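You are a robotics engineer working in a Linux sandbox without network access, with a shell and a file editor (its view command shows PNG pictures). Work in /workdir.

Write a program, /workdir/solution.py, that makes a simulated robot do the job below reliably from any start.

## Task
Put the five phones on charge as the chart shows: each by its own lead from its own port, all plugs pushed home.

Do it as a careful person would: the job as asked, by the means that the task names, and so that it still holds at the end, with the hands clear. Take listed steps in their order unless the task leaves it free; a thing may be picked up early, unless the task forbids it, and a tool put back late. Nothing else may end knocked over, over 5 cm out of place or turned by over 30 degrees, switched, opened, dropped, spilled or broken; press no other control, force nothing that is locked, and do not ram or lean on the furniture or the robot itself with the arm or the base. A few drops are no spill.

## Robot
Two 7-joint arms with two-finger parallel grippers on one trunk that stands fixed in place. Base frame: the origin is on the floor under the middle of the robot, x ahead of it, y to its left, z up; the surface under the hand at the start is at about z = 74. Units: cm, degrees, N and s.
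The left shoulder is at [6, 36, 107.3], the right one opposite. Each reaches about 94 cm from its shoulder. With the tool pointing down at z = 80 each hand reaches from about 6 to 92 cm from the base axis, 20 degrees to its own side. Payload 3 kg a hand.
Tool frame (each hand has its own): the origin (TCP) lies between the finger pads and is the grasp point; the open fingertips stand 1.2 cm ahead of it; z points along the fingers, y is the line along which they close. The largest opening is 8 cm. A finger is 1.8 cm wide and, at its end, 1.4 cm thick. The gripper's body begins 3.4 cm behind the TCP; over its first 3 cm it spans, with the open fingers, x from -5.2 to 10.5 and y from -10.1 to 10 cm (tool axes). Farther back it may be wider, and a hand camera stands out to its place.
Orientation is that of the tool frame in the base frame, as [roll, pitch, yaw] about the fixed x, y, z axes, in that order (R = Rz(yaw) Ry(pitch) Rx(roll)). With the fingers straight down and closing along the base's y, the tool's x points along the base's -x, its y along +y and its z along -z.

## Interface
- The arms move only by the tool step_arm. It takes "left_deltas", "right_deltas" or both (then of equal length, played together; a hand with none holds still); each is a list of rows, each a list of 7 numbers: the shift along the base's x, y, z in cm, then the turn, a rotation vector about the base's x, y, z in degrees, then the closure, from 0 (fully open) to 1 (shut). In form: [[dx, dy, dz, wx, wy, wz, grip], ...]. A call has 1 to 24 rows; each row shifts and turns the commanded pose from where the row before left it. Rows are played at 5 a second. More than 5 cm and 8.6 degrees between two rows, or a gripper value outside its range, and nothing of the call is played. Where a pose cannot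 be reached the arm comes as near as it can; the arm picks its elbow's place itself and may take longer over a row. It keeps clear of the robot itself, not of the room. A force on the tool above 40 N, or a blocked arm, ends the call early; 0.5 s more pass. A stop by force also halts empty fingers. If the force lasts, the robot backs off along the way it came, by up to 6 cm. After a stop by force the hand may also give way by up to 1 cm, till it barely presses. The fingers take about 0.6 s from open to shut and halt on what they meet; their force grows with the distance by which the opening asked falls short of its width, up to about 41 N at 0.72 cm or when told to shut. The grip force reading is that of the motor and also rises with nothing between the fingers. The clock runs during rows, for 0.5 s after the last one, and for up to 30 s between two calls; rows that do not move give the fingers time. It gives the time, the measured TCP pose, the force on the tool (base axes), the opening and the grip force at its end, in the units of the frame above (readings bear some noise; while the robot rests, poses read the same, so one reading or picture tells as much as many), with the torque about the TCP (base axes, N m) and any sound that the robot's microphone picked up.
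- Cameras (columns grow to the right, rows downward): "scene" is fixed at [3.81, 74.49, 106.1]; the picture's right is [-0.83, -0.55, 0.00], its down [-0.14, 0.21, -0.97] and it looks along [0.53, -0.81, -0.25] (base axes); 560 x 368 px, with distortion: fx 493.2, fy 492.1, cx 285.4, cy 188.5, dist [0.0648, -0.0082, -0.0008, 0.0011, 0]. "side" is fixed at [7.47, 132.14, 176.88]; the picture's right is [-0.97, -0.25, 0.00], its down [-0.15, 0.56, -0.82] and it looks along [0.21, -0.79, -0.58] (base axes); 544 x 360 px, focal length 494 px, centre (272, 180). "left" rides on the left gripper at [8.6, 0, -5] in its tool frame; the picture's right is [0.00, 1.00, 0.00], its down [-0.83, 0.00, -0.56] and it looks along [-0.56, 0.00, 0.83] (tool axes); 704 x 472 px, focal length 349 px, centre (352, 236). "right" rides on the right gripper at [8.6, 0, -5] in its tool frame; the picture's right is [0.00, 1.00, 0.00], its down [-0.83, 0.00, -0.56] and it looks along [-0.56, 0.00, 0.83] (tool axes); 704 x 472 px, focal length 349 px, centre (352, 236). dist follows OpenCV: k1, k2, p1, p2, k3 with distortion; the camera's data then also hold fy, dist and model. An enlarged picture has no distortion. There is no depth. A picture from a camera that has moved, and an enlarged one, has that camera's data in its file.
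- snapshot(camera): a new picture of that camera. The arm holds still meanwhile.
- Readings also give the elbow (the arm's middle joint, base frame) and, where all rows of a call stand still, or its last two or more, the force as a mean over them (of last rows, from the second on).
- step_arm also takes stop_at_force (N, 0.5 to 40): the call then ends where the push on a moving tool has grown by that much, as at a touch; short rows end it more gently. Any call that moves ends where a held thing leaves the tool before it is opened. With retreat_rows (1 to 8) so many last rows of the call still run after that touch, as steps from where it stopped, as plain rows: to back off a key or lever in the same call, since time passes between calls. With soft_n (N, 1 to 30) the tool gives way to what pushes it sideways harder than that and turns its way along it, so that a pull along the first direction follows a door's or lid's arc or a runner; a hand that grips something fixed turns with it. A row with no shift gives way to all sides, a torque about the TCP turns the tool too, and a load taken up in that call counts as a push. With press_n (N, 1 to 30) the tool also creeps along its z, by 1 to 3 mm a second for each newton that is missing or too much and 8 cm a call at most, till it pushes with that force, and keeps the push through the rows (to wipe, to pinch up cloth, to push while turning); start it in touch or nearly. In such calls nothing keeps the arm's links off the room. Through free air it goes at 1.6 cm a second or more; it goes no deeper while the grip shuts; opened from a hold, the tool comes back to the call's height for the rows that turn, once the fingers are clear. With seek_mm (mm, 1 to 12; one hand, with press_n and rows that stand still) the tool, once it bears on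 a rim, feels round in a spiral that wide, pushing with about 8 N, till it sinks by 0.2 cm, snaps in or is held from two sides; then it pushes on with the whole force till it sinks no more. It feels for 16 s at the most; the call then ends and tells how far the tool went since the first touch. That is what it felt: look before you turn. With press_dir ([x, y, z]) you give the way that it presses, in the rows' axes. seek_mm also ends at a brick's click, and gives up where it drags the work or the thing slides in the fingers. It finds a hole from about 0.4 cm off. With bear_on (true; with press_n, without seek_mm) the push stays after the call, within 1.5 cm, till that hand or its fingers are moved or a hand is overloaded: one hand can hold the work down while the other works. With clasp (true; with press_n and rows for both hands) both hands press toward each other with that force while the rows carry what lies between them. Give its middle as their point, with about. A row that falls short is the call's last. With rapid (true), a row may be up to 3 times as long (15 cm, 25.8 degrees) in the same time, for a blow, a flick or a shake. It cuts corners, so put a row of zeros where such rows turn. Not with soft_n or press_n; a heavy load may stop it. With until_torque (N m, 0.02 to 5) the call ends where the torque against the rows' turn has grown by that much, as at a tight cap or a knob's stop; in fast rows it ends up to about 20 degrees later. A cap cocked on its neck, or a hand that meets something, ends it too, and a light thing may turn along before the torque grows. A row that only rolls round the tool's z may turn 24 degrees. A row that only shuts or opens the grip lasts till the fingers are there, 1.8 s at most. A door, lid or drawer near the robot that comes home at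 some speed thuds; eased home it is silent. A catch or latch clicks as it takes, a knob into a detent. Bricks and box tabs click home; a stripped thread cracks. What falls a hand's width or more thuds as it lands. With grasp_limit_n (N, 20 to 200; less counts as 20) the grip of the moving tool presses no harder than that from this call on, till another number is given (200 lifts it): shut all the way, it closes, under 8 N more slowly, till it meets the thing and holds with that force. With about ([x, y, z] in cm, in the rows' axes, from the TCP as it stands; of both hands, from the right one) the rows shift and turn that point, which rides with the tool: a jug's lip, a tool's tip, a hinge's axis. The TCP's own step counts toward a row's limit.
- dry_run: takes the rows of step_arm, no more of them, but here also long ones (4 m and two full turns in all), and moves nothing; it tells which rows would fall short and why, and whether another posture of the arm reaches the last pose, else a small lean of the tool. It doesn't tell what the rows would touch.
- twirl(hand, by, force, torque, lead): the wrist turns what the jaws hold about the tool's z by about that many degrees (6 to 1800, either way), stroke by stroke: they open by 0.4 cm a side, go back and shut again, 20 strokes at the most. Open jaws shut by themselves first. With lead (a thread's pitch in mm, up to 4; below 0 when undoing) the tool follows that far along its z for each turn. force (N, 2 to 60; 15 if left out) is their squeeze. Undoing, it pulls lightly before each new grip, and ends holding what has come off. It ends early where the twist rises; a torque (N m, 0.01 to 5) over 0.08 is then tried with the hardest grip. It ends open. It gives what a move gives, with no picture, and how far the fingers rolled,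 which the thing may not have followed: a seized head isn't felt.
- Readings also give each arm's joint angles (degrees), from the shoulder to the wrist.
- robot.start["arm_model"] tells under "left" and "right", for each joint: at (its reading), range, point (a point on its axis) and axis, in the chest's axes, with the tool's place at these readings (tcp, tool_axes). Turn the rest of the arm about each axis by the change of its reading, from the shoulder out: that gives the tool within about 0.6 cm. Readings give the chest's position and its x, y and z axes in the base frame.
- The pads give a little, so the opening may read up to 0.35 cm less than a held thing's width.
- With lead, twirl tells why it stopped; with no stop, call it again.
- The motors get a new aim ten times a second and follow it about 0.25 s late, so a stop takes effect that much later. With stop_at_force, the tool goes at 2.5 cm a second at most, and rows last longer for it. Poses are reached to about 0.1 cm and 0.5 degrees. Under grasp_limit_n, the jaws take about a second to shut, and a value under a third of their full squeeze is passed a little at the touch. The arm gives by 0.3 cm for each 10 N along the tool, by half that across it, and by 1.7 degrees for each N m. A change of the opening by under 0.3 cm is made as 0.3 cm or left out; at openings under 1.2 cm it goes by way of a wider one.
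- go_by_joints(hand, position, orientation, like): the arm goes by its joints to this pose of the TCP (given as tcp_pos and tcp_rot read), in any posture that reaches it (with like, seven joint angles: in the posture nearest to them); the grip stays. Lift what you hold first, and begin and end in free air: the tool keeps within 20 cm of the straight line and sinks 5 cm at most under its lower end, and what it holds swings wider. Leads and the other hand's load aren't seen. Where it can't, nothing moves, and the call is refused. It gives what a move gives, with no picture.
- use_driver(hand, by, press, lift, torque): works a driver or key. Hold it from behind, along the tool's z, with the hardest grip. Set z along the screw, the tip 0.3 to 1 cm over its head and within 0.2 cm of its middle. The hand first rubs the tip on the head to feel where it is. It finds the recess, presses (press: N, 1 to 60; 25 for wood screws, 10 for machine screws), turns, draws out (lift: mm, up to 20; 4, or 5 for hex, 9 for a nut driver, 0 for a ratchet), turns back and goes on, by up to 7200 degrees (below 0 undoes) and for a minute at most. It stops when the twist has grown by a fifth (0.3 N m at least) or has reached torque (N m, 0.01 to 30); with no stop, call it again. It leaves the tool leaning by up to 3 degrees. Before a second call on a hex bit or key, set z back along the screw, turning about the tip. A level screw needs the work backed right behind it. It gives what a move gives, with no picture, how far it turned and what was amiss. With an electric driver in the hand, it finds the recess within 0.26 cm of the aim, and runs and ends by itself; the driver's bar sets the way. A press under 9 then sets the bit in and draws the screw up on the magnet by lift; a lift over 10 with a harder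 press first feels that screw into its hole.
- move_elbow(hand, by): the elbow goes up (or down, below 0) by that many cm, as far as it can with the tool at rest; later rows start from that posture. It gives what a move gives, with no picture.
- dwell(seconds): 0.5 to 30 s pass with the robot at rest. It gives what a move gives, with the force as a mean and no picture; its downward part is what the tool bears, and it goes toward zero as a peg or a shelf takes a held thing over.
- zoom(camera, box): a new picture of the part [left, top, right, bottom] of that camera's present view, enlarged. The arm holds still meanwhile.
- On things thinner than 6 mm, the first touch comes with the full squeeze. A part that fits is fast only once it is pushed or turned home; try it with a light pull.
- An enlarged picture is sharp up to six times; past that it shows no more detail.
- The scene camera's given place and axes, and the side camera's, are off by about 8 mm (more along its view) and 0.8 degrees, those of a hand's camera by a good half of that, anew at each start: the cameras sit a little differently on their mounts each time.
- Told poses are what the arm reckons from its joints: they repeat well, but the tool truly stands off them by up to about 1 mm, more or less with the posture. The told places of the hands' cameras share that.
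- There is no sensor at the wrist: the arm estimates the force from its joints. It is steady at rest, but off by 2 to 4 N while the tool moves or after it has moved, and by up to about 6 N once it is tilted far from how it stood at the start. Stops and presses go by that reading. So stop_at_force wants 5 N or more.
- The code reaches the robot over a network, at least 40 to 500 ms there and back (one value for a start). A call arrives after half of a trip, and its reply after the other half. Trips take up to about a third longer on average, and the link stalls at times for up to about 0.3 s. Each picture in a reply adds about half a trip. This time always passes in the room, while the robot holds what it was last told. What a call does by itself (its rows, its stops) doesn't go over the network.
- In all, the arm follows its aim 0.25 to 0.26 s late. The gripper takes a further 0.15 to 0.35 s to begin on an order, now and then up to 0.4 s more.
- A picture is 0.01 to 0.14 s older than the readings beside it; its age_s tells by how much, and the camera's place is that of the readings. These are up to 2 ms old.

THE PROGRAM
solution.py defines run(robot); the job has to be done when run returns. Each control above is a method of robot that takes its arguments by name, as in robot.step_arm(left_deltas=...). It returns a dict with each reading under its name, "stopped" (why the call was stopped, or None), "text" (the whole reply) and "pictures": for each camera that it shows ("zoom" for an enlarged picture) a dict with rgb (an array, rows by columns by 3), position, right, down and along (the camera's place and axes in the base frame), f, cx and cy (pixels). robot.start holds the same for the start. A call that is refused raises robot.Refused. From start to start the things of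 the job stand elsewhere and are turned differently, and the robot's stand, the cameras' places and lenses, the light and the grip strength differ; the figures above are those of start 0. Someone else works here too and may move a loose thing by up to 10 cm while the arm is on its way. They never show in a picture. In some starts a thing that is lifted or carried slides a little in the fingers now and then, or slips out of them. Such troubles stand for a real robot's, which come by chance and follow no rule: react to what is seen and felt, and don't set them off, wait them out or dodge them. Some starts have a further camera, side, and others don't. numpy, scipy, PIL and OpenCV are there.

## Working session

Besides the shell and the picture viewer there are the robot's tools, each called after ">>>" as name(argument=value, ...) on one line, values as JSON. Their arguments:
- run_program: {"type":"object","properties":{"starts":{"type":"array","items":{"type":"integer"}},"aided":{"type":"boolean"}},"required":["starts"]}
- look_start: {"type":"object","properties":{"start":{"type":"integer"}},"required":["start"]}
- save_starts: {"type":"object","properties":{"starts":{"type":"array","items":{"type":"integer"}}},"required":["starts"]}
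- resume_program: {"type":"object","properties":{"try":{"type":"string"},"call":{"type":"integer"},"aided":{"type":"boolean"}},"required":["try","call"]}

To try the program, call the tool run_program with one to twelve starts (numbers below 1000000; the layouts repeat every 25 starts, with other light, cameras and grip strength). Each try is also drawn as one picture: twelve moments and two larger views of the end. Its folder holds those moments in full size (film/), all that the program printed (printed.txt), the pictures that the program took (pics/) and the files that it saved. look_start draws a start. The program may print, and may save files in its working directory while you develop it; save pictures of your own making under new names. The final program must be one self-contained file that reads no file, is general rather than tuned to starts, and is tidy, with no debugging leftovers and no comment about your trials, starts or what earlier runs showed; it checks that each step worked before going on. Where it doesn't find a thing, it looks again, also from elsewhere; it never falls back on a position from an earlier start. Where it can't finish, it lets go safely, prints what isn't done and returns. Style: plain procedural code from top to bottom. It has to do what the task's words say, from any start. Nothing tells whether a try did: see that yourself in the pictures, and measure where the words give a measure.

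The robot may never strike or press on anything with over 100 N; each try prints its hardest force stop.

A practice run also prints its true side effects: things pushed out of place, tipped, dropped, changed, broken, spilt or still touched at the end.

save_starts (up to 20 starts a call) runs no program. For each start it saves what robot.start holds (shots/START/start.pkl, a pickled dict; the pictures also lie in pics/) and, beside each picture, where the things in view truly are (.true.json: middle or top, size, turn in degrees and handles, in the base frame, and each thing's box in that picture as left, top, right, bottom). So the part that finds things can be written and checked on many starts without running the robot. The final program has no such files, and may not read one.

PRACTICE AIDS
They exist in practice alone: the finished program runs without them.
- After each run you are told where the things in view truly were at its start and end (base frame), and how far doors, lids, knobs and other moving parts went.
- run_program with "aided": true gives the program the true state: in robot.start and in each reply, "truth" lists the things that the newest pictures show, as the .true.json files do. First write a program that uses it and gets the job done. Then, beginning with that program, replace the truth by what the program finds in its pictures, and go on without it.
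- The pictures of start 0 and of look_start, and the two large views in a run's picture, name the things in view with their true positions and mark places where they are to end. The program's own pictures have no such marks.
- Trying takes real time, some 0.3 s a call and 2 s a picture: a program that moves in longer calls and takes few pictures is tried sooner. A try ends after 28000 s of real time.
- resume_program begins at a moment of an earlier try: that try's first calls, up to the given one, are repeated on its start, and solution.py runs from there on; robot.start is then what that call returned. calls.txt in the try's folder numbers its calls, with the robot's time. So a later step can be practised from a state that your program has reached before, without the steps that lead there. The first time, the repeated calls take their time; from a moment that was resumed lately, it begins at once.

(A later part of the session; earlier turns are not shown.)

View /workdir/view/a.png

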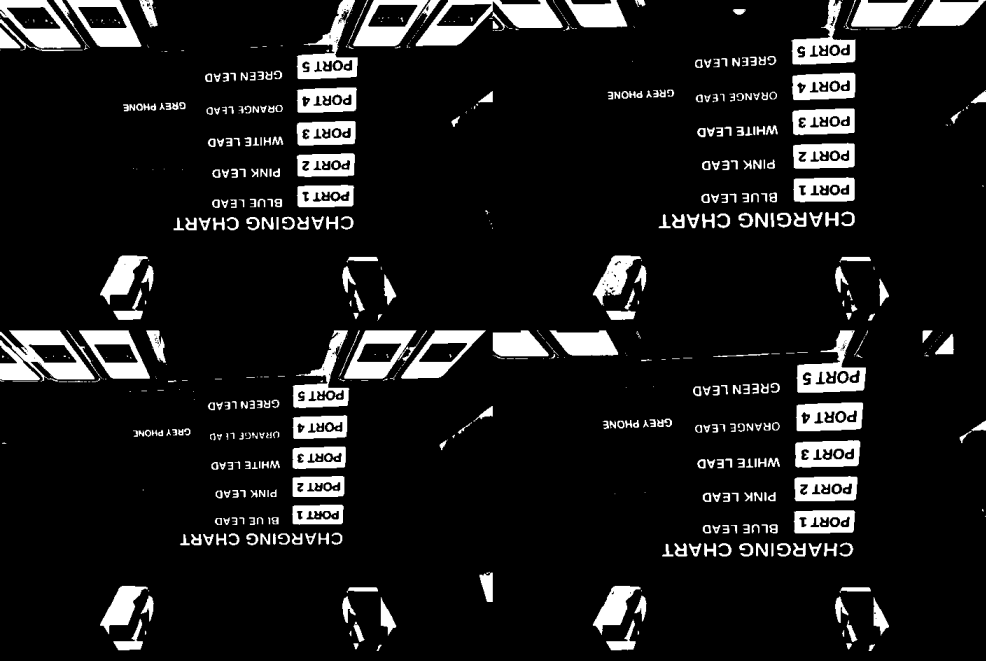

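```bash
cd /workdir; python3 - <<'E'
from ed import sub
sub('src/c_fixed.py','''        if len(column) == 5:
            return sorted(column, key=lambda box: -box[0][1])
''','''        column.sort(key=lambda box: -box[0][1])
        if len(column) == 4:
            last, half = 2 * column[3][0] - column[2][0], column[3][1]
            even = np.ptp(np.diff([box[0][1] for box in column])) < 0.3 * half[0]
            if even and np.mean(sample(dark, last + np.outer(np.linspace(-0.9, 0.9, 40), half)) > 0.5) > 0.4:
                column.append((last, half))
        if len(column) == 5:
            return column
''')
sub('src/e_survey.py','((10, 32, 33), (6, 34, 30), (14, 33, 36), (8, 29, 38))','((10, 32, 33), (0, 36, 18), (6, 34, 30), (14, 33, 36), (8, 29, 38))')
E
python3 an9.py; D=runs/024_start1515; python3 ov.py $D 28,88,153,270,293,690 2; cp view/a.png view/b.png; python3 pk.py view/a.png 3 0.6 $D/p297_left.pkl $D/p315_left.pkl $D/p369_left.pkl
```

```text
24 [158.39 146.2  120.56] 5 [('blue', 'teal'), ('pink', 'yellow'), ('white', 'red'), ('orange', 'grey'), ('green', 'purple')]
26 [158.39 146.2  120.56] 5 [('blue', 'teal'), ('pink', 'yellow'), ('white', 'red'), ('orange', 'grey'), ('green', 'purple')]
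28 [158.39 146.2  120.56] 5 [('blue', 'teal'), ('pink', 'yellow'), ('white', 'red'), ('orange', 'grey'), ('green', 'purple')]
30 [158.39 146.2  120.56] 5 [('blue', 'teal'), ('pink', 'yellow'), ('white', 'red'), ('orange', 'grey'), ('green', 'purple')]
```

View /workdir/view/b.png

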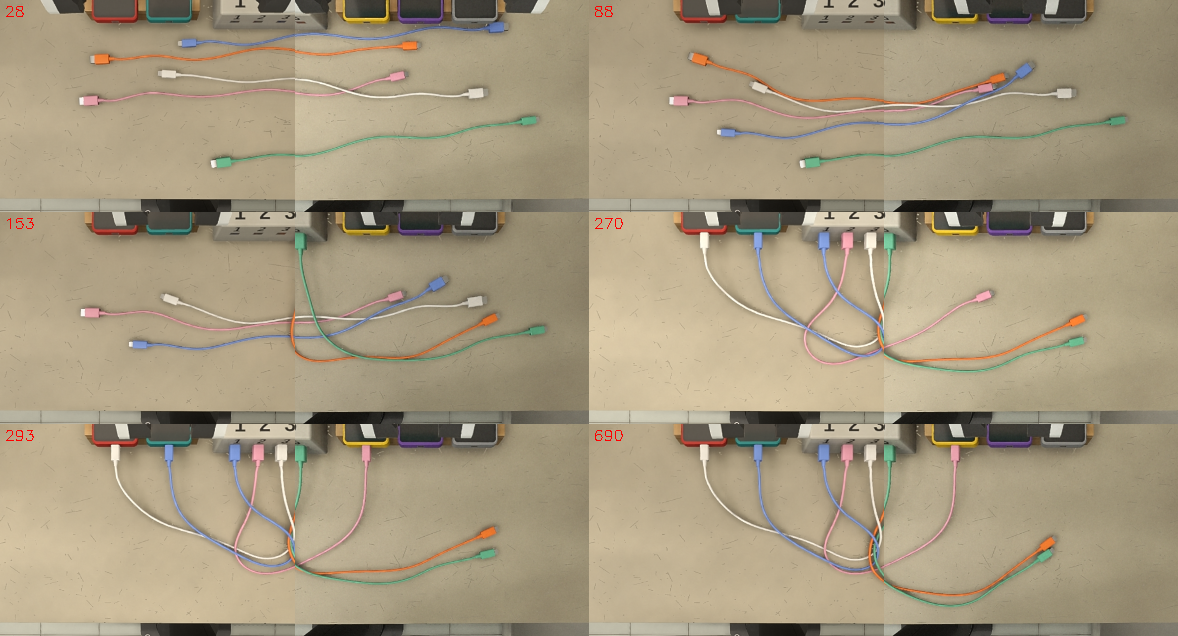

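View /workdir/view/a.png

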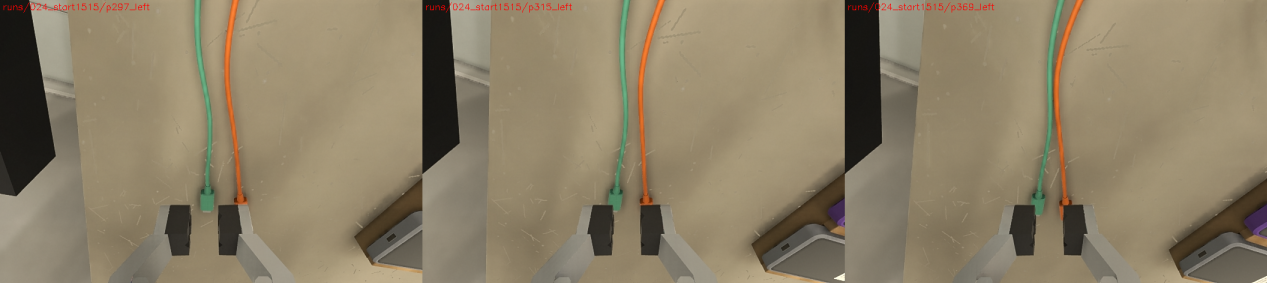

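```bash
cd /workdir; D=runs/024_start3120; cut -c1-150 $D/log.txt | sed -n '/^\[179 /,/^\[288 /p' | grep -v "overview\|TURN"; python3 ov.py $D 156,179,197,305,443,501 2; cp view/a.png view/b.png; python3 pk.py view/a.png 4 0.45 $D/p183_left.pkl $D/p201_left.pkl $D/p219_left.pkl $D/p254_left.pkl $D/p273_left.pkl $D/p337_left.pkl $D/p356_left.pkl $D/p486_left.pkl
```

```text
[186 297]    lower [-6.   30.53  1.3  89.    0.    0.  ] left 0.06
[187 299]    width 0.71
[190 302]    width 0.0
[193 312]    FLATTEN True
[204 330]    lower [-6.6  30.78  1.3  90.    0.    0.  ] left -0.04
[205 332]    width 0.71
[208 335]    width 0.0
[211 345]    FLATTEN True
[222 363]    lower [-7.8  31.12  1.3  92.    0.    0.  ] left 0.04
[223 364]    width 0.71
[226 368]    width 0.0
[229 378]    FLATTEN True
[233 383] DRAG blue oval [-8.18 31.35  0.6 ]
[233 383]    rough ('left', 'pinch', array([-8.11, 28.26, 87.62]), 3.1)
[237 391]    hold ('left', 'pinch', array([-8.2 , 28.34, 89.18]), 3.0)
[240 397]    lower [-8.2  28.34  1.05 89.18  0.    0.  ] left 0.20
[242 400]    width 0.32
[242 400]    place [-14.33  23.     0.6 ]
[258 430]    lower [-18.44  25.83   1.3  118.     0.     0.  ] left 0.07
[259 431]    width 0.71
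[262 435]    width 0.0
[265 445]    FLATTEN True
[277 465]    lower [-17.46  26.36   1.3  119.     0.     0.  ] left 0.05
[278 466]    width 0.71
[281 469]    width 0.0
[284 479]    FLATTEN True
```

View /workdir/view/b.png

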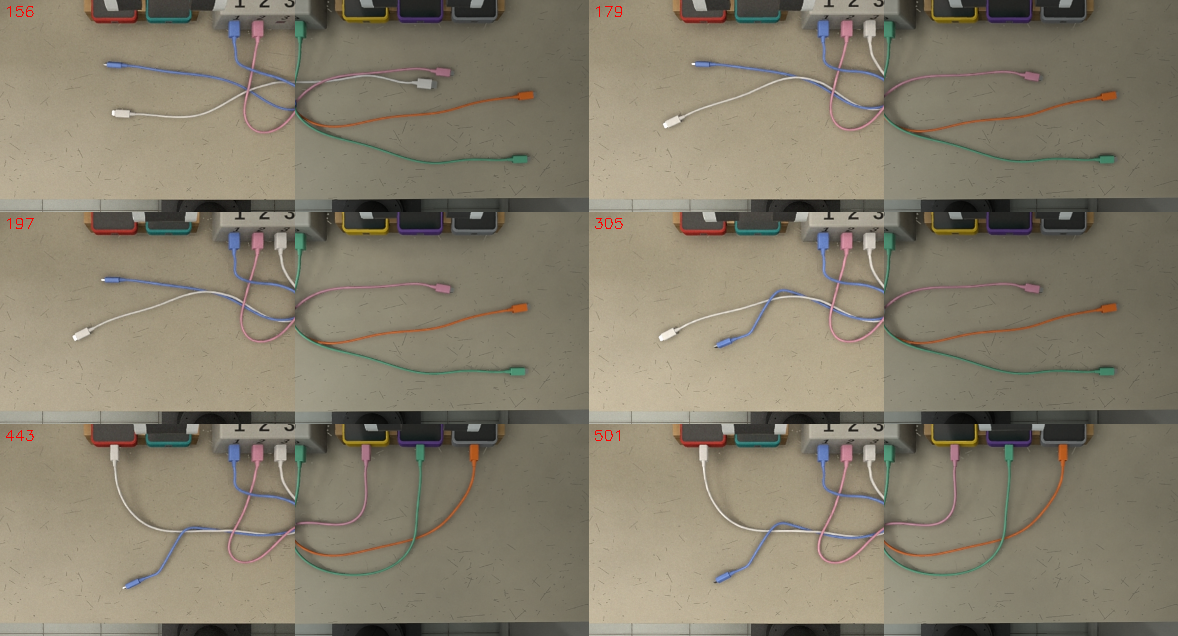

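View /workdir/view/a.png

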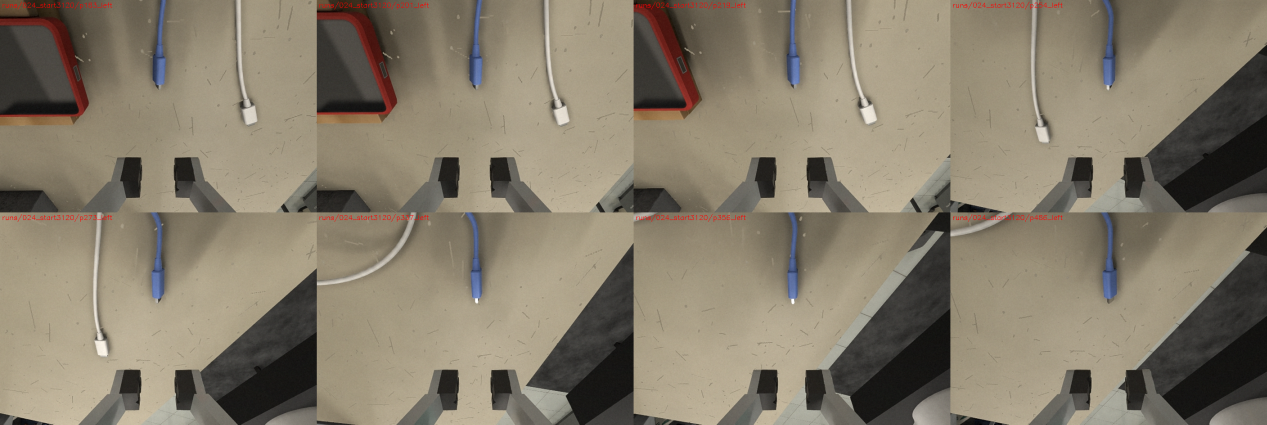

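```bash
cd /workdir; D=runs/024_start2810; cut -c1-150 $D/log.txt | sed -n '/^\[28 /,/^\[322 /p' | grep -E "LAY|hold|lower|DRAG|TURN|STOP" | cut -c1-110 | head -48; python3 ov.py $D 28,59,77,149,167,217,288,447 2; cp view/a.png view/b.png; python3 ov.py runs/024_start3018 28,77,173,198,293,317,334,392 2
```

```text
[28 34] TURN ('pink', 'flat') left try 1 False
[35 49]    lower [-3.74 31.03  1.3  93.    0.    0.  ] left 0.00
[37 50]    LAY [-6.01 31.5   0.6 ] 54
[46 65] DRAG pink oval [ -0.11 -14.1    0.6 ]
[50 74]    hold ('right', 'hook', array([-1.45,  1.86,  0.  ]), 16.2)
[53 81]    lower [-1.45  1.86  1.3   0.   22.    0.  ] left 0.18
[59 93] TURN ('orange', 'flat') left try 1 False
[66 109]    lower [-6.25 19.77  1.52 60.    0.   -5.  ] left 0.04
[68 110]    LAY [-6.01 21.5   0.6 ] 43
[77 126] TURN ('orange', 'flat') left try 2 False
[84 140]    lower [-5.86 21.72  1.52 53.    0.   -5.  ] left 0.01
[86 141]    LAY [-6.01 21.5   0.6 ] 43
[95 156] TURN ('orange', 'flat') left try 3 False
[102 170]    lower [-5.95 21.86  1.52 54.    0.   -5.  ] left -0.09
[104 172]    LAY [-6.01 21.5   0.6 ] 43
[113 186] TURN ('orange', 'flat') left try 4 False
[120 201]    lower [-5.76 21.67  1.52 52.    0.   -5.  ] left 0.05
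[122 202]    LAY [-6.01 22.    0.6 ] 44
[131 217] TURN ('orange', 'flat') left try 5 False
[138 231]    lower [-5.84 22.29  1.52 54.    0.   -5.  ] left 0.02
[140 232]    LAY [-6.01 21.5   0.6 ] 43
[143 236]       STOPPED stopped in row 9 (left hand): the force on the tool passed its limit at 40 N (the read
[149 246] TURN ('white', 'flat') right try 1 False
[156 263]    lower [ -8.1  -10.4    1.52 -54.     0.     5.  ] left 0.20
[158 264]    LAY [ -6.01 -14.5    0.6 ] -32
[167 278] DRAG pink oval [ -1.81 -14.87   0.6 ]
[171 286]    hold ('right', 'hook', array([ -1.68, -12.87,   0.  ]), 2.6)
[174 292]    lower [ -1.68 -12.87   1.3    0.    22.     0.  ] left 0.94
[179 298] DRAG pink oval [ -1.74 -14.8    0.6 ]
[183 306]    hold ('right', 'hook', array([ -1.28, -13.27,   0.  ]), 2.0)
[186 313]    lower [ -1.28 -13.27   1.3    0.    22.     0.  ] left 0.97
[191 318] DRAG pink oval [ -1.61 -14.83   0.6 ]
[195 327]    hold ('right', 'hook', array([ -1.51, -12.9 ,   0.  ]), 2.5)
[198 333]    lower [ -1.51 -12.9    1.3    0.    22.     0.  ] left 0.96
[203 338] DRAG pink oval [ -1.88 -15.1    0.6 ]
[207 346]    hold ('right', 'hook', array([-7.81, -6.24,  0.  ]), 11.7)
[211 353]    lower [-7.81 -6.24  1.3   0.   22.    0.  ] left 0.48
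[217 362] TURN ('green', 'flat') left try 1 True
[225 379]    lower [-24.18  17.38   1.3   88.     0.     0.  ] left -0.03
[241 406] TURN ('orange', 'flat') left try 6 True
[248 420]    lower [-5.88 21.7   1.52 60.    0.   -5.  ] left 0.03
[265 448] TURN ('pink', 'flat') left try 2 True
[272 463]    lower [-6.35 32.14  1.3  63.    0.    0.  ] left 0.02
[288 487] DRAG blue flat [ -8.12 -18.17   0.6 ]
[292 496]    hold ('right', 'pinch', array([-10.84, -13.06, -68.47]), 5.8)
[295 503]    lower [-10.84 -13.06   1.05 -68.47   0.     0.  ] left 0.53
[305 519] DRAG blue flat [ -8.36 -18.35   0.6 ]
[309 529]    hold ('right', 'pinch', array([-11.79, -11.78, -69.75]), 7.4)
```

View /workdir/view/b.png

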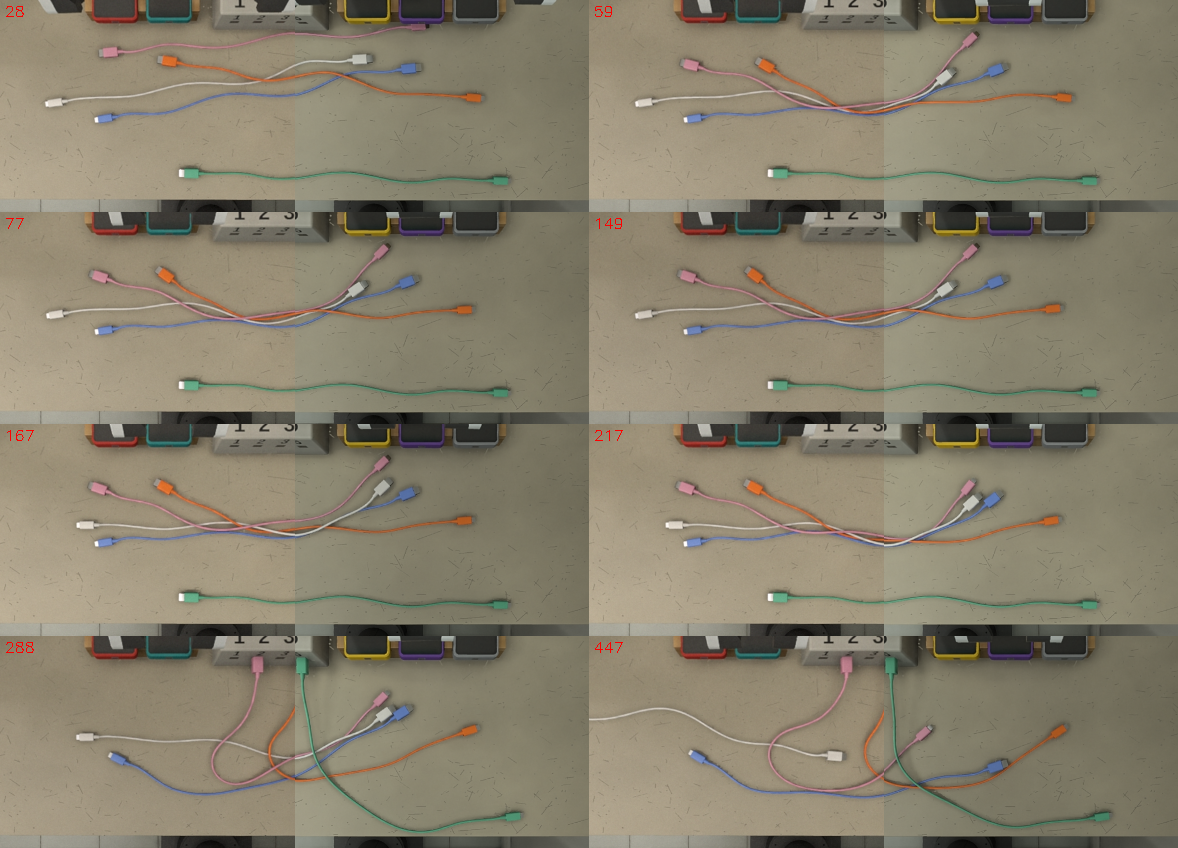

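View /workdir/view/a.png

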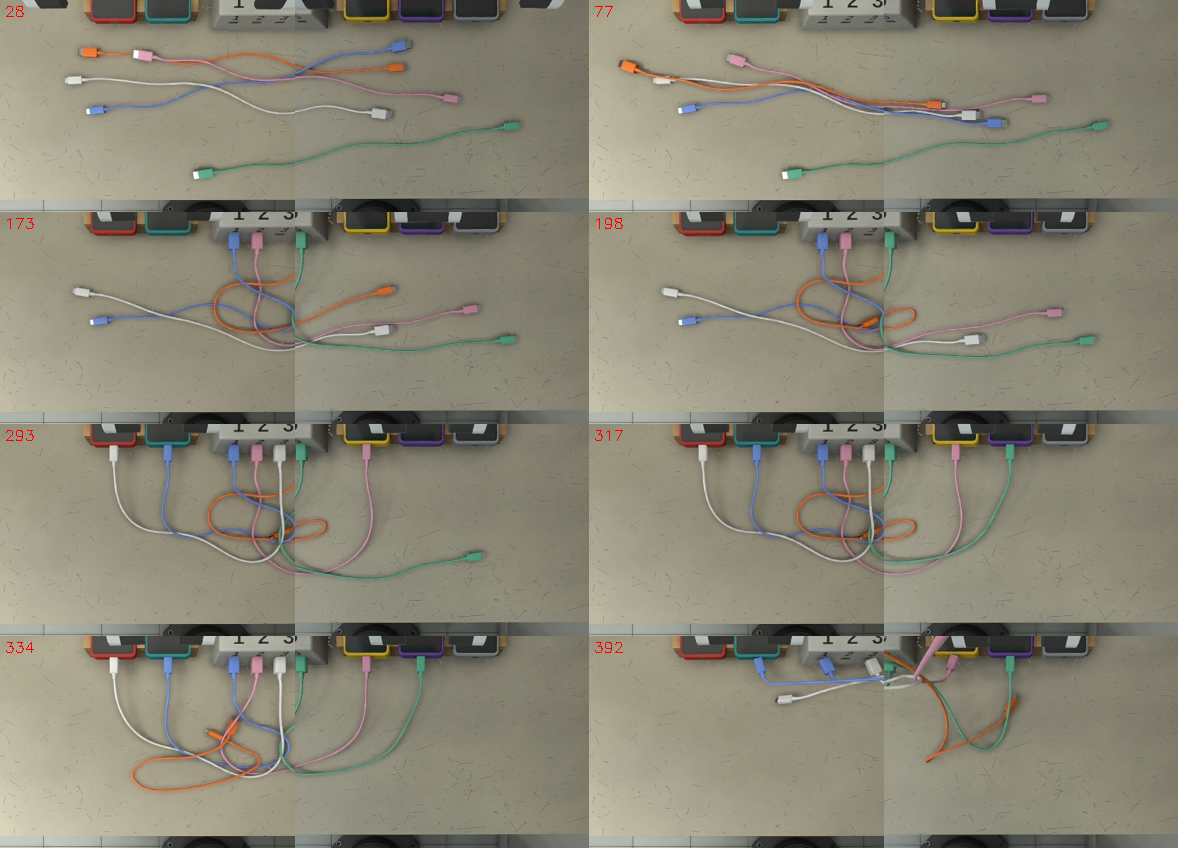

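```bash
cd /workdir; ls; wc -l src/*.py; cat src/a_head.py src/b_motion.py
```

```text
an1.py
an2.py
an3.py
an4.py
an5.py
an6.py
an7.py
an8.py
an9.py
base.py
build.py
dev.py
e1.py
e2.py
ed.py
exp1.py
exp2.py
exp3.py
exp4.py
exp5.py
geo.py
ih0.py
ih1.py
ih2.py
ih3.py
lay.py
log.txt
mont.py
ov.py
ov0.py
pics
pk.py
runs
shots
solution.py
spy.py
src
src_v018
src_v020
start0
sumry.py
t1.py
t2.py
tr.py
view
  134 src/a_head.py
  118 src/b_motion.py
  170 src/c_fixed.py
  130 src/d_leads.py
   71 src/d_plug_in_hand.py
  146 src/e_survey.py
  465 src/f_handle.py
  100 src/g_run.py
 1334 total
"""Puts five phones on charge as the chart shows. Units: cm, degrees, N; base frame."""
from collections import Counter
from types import SimpleNamespace

import cv2
import numpy as np
from scipy.ndimage import distance_transform_edt, median_filter
from scipy.optimize import linear_sum_assignment
from scipy.spatial.transform import Rotation

HANDS = ("left", "right")
SIDE = {"left": 1, "right": -1}
UP = np.array([0.0, 0.0, 1.0])

# The robot's hand, in its tool frame.
CAMERA_AT = np.array([8.6, 0.0, -5.05])
CAMERA_AXES = np.array([[0.0, 1.0, 0.0], [-0.8276, 0.0, -0.5613], [-0.5613, 0.0, 0.8276]])
SIGHT_LINE = np.array([-0.8, 0.0, 1.0, 0.0, 0.0, 0.0])
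AXES = ("right", "down", "along")
TIP = 1.2
FULL_OPENING = 8.0
FINGER = ((0.0, 1.43), (1.8, 1.6), (2.5, 2.1), (3.5, 2.6), (4.6, 2.6))
SHOULDER, NEAREST, FARTHEST = (6.0, 36.0), 30.0, 78.0
PAD_DEPTH, PAD_EDGE_DEPTH, PAD_EDGE_DROP = 10.12, 9.6, 3.18

# The things of the job.
TABLE = 74.0
SOCKET_Z = TABLE + 3.2
PHONE_TOP = TABLE + 3.9
CHARGER_TOP = TABLE + 5.4
PORT_PITCH = 3.6
CABLE = 0.38
BODY, BEVEL, CORNER = 2.4, 0.08, 0.26
SLEEVE, SLEEVE_RADIUS = 0.9, 0.235
PLUG_SCORE = 1.7
PLUGS = {"flat": dict(width=1.6, height=0.9, nose=0.9, held=1.485, hole=(1.34, 0.58), rim=0.06),
         "oval": dict(width=1.3, height=0.8, nose=0.7, held=1.19, hole=(0.98, 0.40), rim=0.06)}

# The way of working.
GRIP_BACK = 0.2
CARRY_Z = TABLE + 6.8
HOOK_PITCH = 22.0
PINCH_OPENING, LIGHT_PINCH = 1.4, 0.18
TRIES = 12
PROBES = ((0, 0.02), (0, 0.17), (0, -0.13), (0.12, 0.02), (-0.12, 0.02), (0, 0.32), (0, -0.28))

# Colours as (lightness, red against green, blue against yellow), in log ratios to the table top.
LEAD_TONES = {"blue": (0.04, -0.26, 0.60), "pink": (0.18, 0.28, 0.11), "white": (0.38, -0.04, 0.12),
              "orange": (-0.23, 0.55, -0.95), "green": (-0.09, -0.58, 0.23)}
PHONE_TONES = {"red": (-0.7, 0.99, -0.53), "teal": (-0.55, -0.95, 0.59), "yellow": (-0.35, 0.14, -1.31),
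               "purple": (-0.55, 0.30, 0.67), "grey": (-0.13, -0.06, 0.17)}


# ---------------------------------------------------------------- geometry

def heading(yaw):
    return np.array([np.cos(np.radians(yaw)), np.sin(np.radians(yaw)), 0.0])


def bearing(vector):
    return float(np.degrees(np.arctan2(vector[1], vector[0])))


def wrap(angle):
    return (angle + 180.0) % 360.0 - 180.0


def turned(yaw=0.0, pitch=0.0, roll=0.0):
    """Rotation of a thing whose x points along yaw and rises by pitch."""
    return Rotation.from_euler("xyz", [roll, -pitch, yaw], degrees=True)


def hand_turn(yaw=0.0, pitch=0.0, roll=0.0):
    """Tool rotation with the fingers down and the camera looking along yaw, turned as in turned()."""
    return turned(yaw, pitch, roll) * Rotation.from_euler("xyz", [180, 0, 180], degrees=True)


def pose_at(place, yaw=0.0, pitch=0.0, roll=0.0):
    """A pose, of a hand or of a plug: [x, y, z, yaw, pitch, roll]."""
    return np.array([*place, yaw, pitch, roll], float)


def raised(pose, z):
    return np.array([pose[0], pose[1], z, *pose[3:]])


def camera_over(place, pitch=-34.0):
    """Hand pose that puts its camera at place; by default the camera looks straight down."""
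    return pose_at(np.asarray(place, float) - hand_turn(0.0, pitch).apply(CAMERA_AT), 0.0, pitch)


def project(pic, points):
    offset = np.asarray(points, float) - pic["position"]
    depth = np.maximum(offset @ pic["along"], 1e-3)
    return np.stack([pic["cx"] + pic["f"] * (offset @ pic["right"]) / depth,
                     pic["cy"] + pic["f"] * (offset @ pic["down"]) / depth], -1)


def sample(image, pixels):
    """Image values at the given [column, row] places; nan outside the picture."""
    flat = np.asarray(pixels, np.float32).reshape(-1, 2)
    rows = np.zeros((-(-len(flat) // 1024) * 1024, 2), np.float32)
    rows[:len(flat)] = flat
    values = cv2.remap(image.astype(np.float32), rows.reshape(-1, 1024, 2), None, cv2.INTER_LINEAR,
                       borderMode=cv2.BORDER_CONSTANT, borderValue=(np.nan,) * 4)
    return values.reshape(len(rows), -1)[:len(flat)].reshape(np.shape(pixels)[:-1] + image.shape[2:])


def grid_points(xs, ys, z):
    x, y = np.meshgrid(xs, ys, indexing="ij")
    return np.dstack([x, y, np.full_like(x, z)])


def tones(rgb, table_rgb):
    ratio = np.log((np.asarray(rgb, np.float32) + 4) / (np.asarray(table_rgb, np.float32) + 4))
    red, green, blue = ratio[..., 0], ratio[..., 1], ratio[..., 2]
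    return np.stack([(red + green + blue) / 3, red - green, blue - (red + green) / 2], -1)


def ramp(value, low, high):
    return np.clip((value - low) / (high - low), 0.0, 1.0)


def hue_share(tone, wanted, spread=22.0):
    """How much of the wanted colour a pixel holds: 0 for the table or another hue, 1 for all of it."""
    strength = np.hypot(tone[..., 1], tone[..., 2]) / np.hypot(wanted[1], wanted[2])
    off = wrap(np.degrees(np.arctan2(tone[..., 2], tone[..., 1]) - np.arctan2(wanted[2], wanted[1])))
    return np.nan_to_num(np.minimum(strength, 1.0) * ramp(np.abs(off), spread + 6, spread - 6))


def table_colour(pic, near, far):
    """Colour of the table top between two values of x, below the camera."""
    strip = grid_points(np.linspace(near, far, 30), pic["position"][1] + np.linspace(-14, 14, 60), TABLE)
    return np.nanmedian(sample(pic["rgb"], project(pic, strip)).reshape(-1, 3), axis=0)


# ---------------------------------------------------------------- moving and looking

def tool_pose(place, turn):
    roll, drop, yaw = (turn * hand_turn().inv()).as_euler("xyz", degrees=True)
    return pose_at(place, yaw, -drop, roll)


def hand_pose(job, hand):
    return tool_pose(job.reading[hand + "_tcp_pos"],
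                     Rotation.from_euler("xyz", job.reading[hand + "_tcp_rot"], degrees=True))


def from_shoulder(hand, points):
    return np.asarray(points)[..., :2] - [SHOULDER[0], SHOULDER[1] * SIDE[hand]]


def kept_in_reach(hand, poses, nearest=NEAREST, farthest=FARTHEST):
    """The poses, shifted where need be into the ring round the shoulder in which the arm works at ease."""
    poses, offset = np.array(poses), from_shoulder(hand, poses)
    distance = np.linalg.norm(offset, axis=-1, keepdims=True)
    poses[..., :2] += offset * (np.clip(distance, nearest, farthest) / distance - 1)
    return poses


def rows_through(job, hand, goals, pace):
    """Rows that take a hand through the goal poses, at most pace cm each."""
    rows, start = [], hand_pose(job, hand)
    for goal in goals:
        ends = np.linalg.norm(from_shoulder(hand, [start, goal]), axis=1)
        for count in range(1, 1000):
            way = kept_in_reach(hand, np.linspace(start, goal, count + 1), min(*ends, NEAREST), max(*ends, FARTHEST))
            steps = np.diff(way, axis=0)
            if np.linalg.norm(steps[:, :3], axis=1).max() <= pace and np.abs(steps[0, 3:]).sum() <= 8.4:
                break
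        for a, b in zip(way, way[1:]):
            turn = (hand_turn(*b[3:]) * hand_turn(*a[3:]).inv()).as_rotvec(degrees=True)
            rows.append([float(value) for value in (*(b[:3] - a[:3]), *turn, job.closure[hand])])
        start = goal
    return rows


def still_row(job, hand):
    return [0.0] * 6 + [float(job.closure[hand])]


def play(job, rows, **options):
    """Plays the hands' rows together; True unless a call was stopped."""
    count = max(map(len, rows.values()))
    rows = {hand: own + [still_row(job, hand)] * (count - len(own)) for hand, own in rows.items()}
    for first in range(0, count, 24):
        job.reading = job.robot.step_arm(**{hand + "_deltas": own[first:first + 24] for hand, own in rows.items()},
                                         **options)
        if job.reading["stopped"]:
            return False
    return True


def stands_at(job, hand, pose):
    miss = hand_pose(job, hand) - pose
    return np.linalg.norm(miss[:3]) < 0.5 and np.abs(miss[3:]).max() < 3.0


def move(job, hand, *goals, pace=4.5, **options):
    """Moves a hand through the goal poses; True if it stands at the last one."""
    return play(job, {hand: rows_through(job, hand, goals, pace)}, **options) and stands_at(job, hand, goals[-1])


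def swing(job, hand, pose):
    """Takes a hand through free air to pose, with its elbow upright and so off the walls; True if it got there."""
    toward = bearing(from_shoulder(hand, pose))
    upright = [-SIDE[hand] * toward, 0.0, 0.0, 130.0, 0.0, 50.0, SIDE[hand] * float(pose[3] - toward)]
    try:
        job.reading = job.robot.go_by_joints(hand=hand, position=pose[:3].tolist(), like=upright,
                                             orientation=hand_turn(*pose[3:]).as_euler("xyz", degrees=True).tolist())
    except job.robot.Refused:
        return move(job, hand, pose)
    return stands_at(job, hand, pose)


def shift(job, hand, way, pace, **options):
    """Shifts a hand in a straight line from where it stands; True unless the call was stopped."""
    return move(job, hand, hand_pose(job, hand) + np.r_[way, 0, 0, 0], pace=pace, **options)


def set_opening(job, hand, opening):
    """Opens or shuts the fingers where they are; gives the opening that they come to."""
    job.closure[hand] = 1.0 - opening / FULL_OPENING
    play(job, {hand: [still_row(job, hand)]})
    return job.reading[hand + "_gripper_width"]


def picture(job, hand, held=False):
    """A picture of a hand's camera with its mount error taken out; with held, enlarged about the fingertips."""
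    if held:
        f, cx, cy = (job.lens[hand][key] for key in ("f", "cx", "cy"))
        box = [int(value) for value in (cx - 0.42 * f, cy + 0.11 * f, cx + 0.42 * f, cy + 0.67 * f)]
        pic = job.robot.zoom(camera=hand, box=box)["pictures"]["zoom"]
    else:
        pic = job.robot.snapshot(camera=hand)["pictures"][hand]
    turn = Rotation.from_matrix(np.array([pic[axis] for axis in AXES]).T @ CAMERA_AXES)
    pose = tool_pose(pic["position"] - turn.apply(CAMERA_AT), turn)
    return corrected(dict(pic, table=job.table[hand], pose=pose), job.mount[hand])


def corrected(pic, error):
    right, down, along = (np.asarray(pic[axis], float) for axis in AXES)
    return dict(pic, position=pic["position"] + error[0] * right + error[1] * down + error[2] * along,
                right=right + error[3] * down, down=down - error[3] * right, along=along)


def pad_pictures(job, hand):
    """Enlarged pictures of a hand's two open pads."""
    f, cx, cy = (job.lens[hand][key] for key in ("f", "cx", "cy"))
    boxes = [[cx + middle * f - 0.26 * f, cy + 0.24 * f, cx + middle * f + 0.26 * f, cy + 0.59 * f]
             for middle in (-0.42, 0.42)]
    return [job.robot.zoom(camera=hand, box=[int(value) for value in box])["pictures"]["zoom"] for box in boxes]
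```

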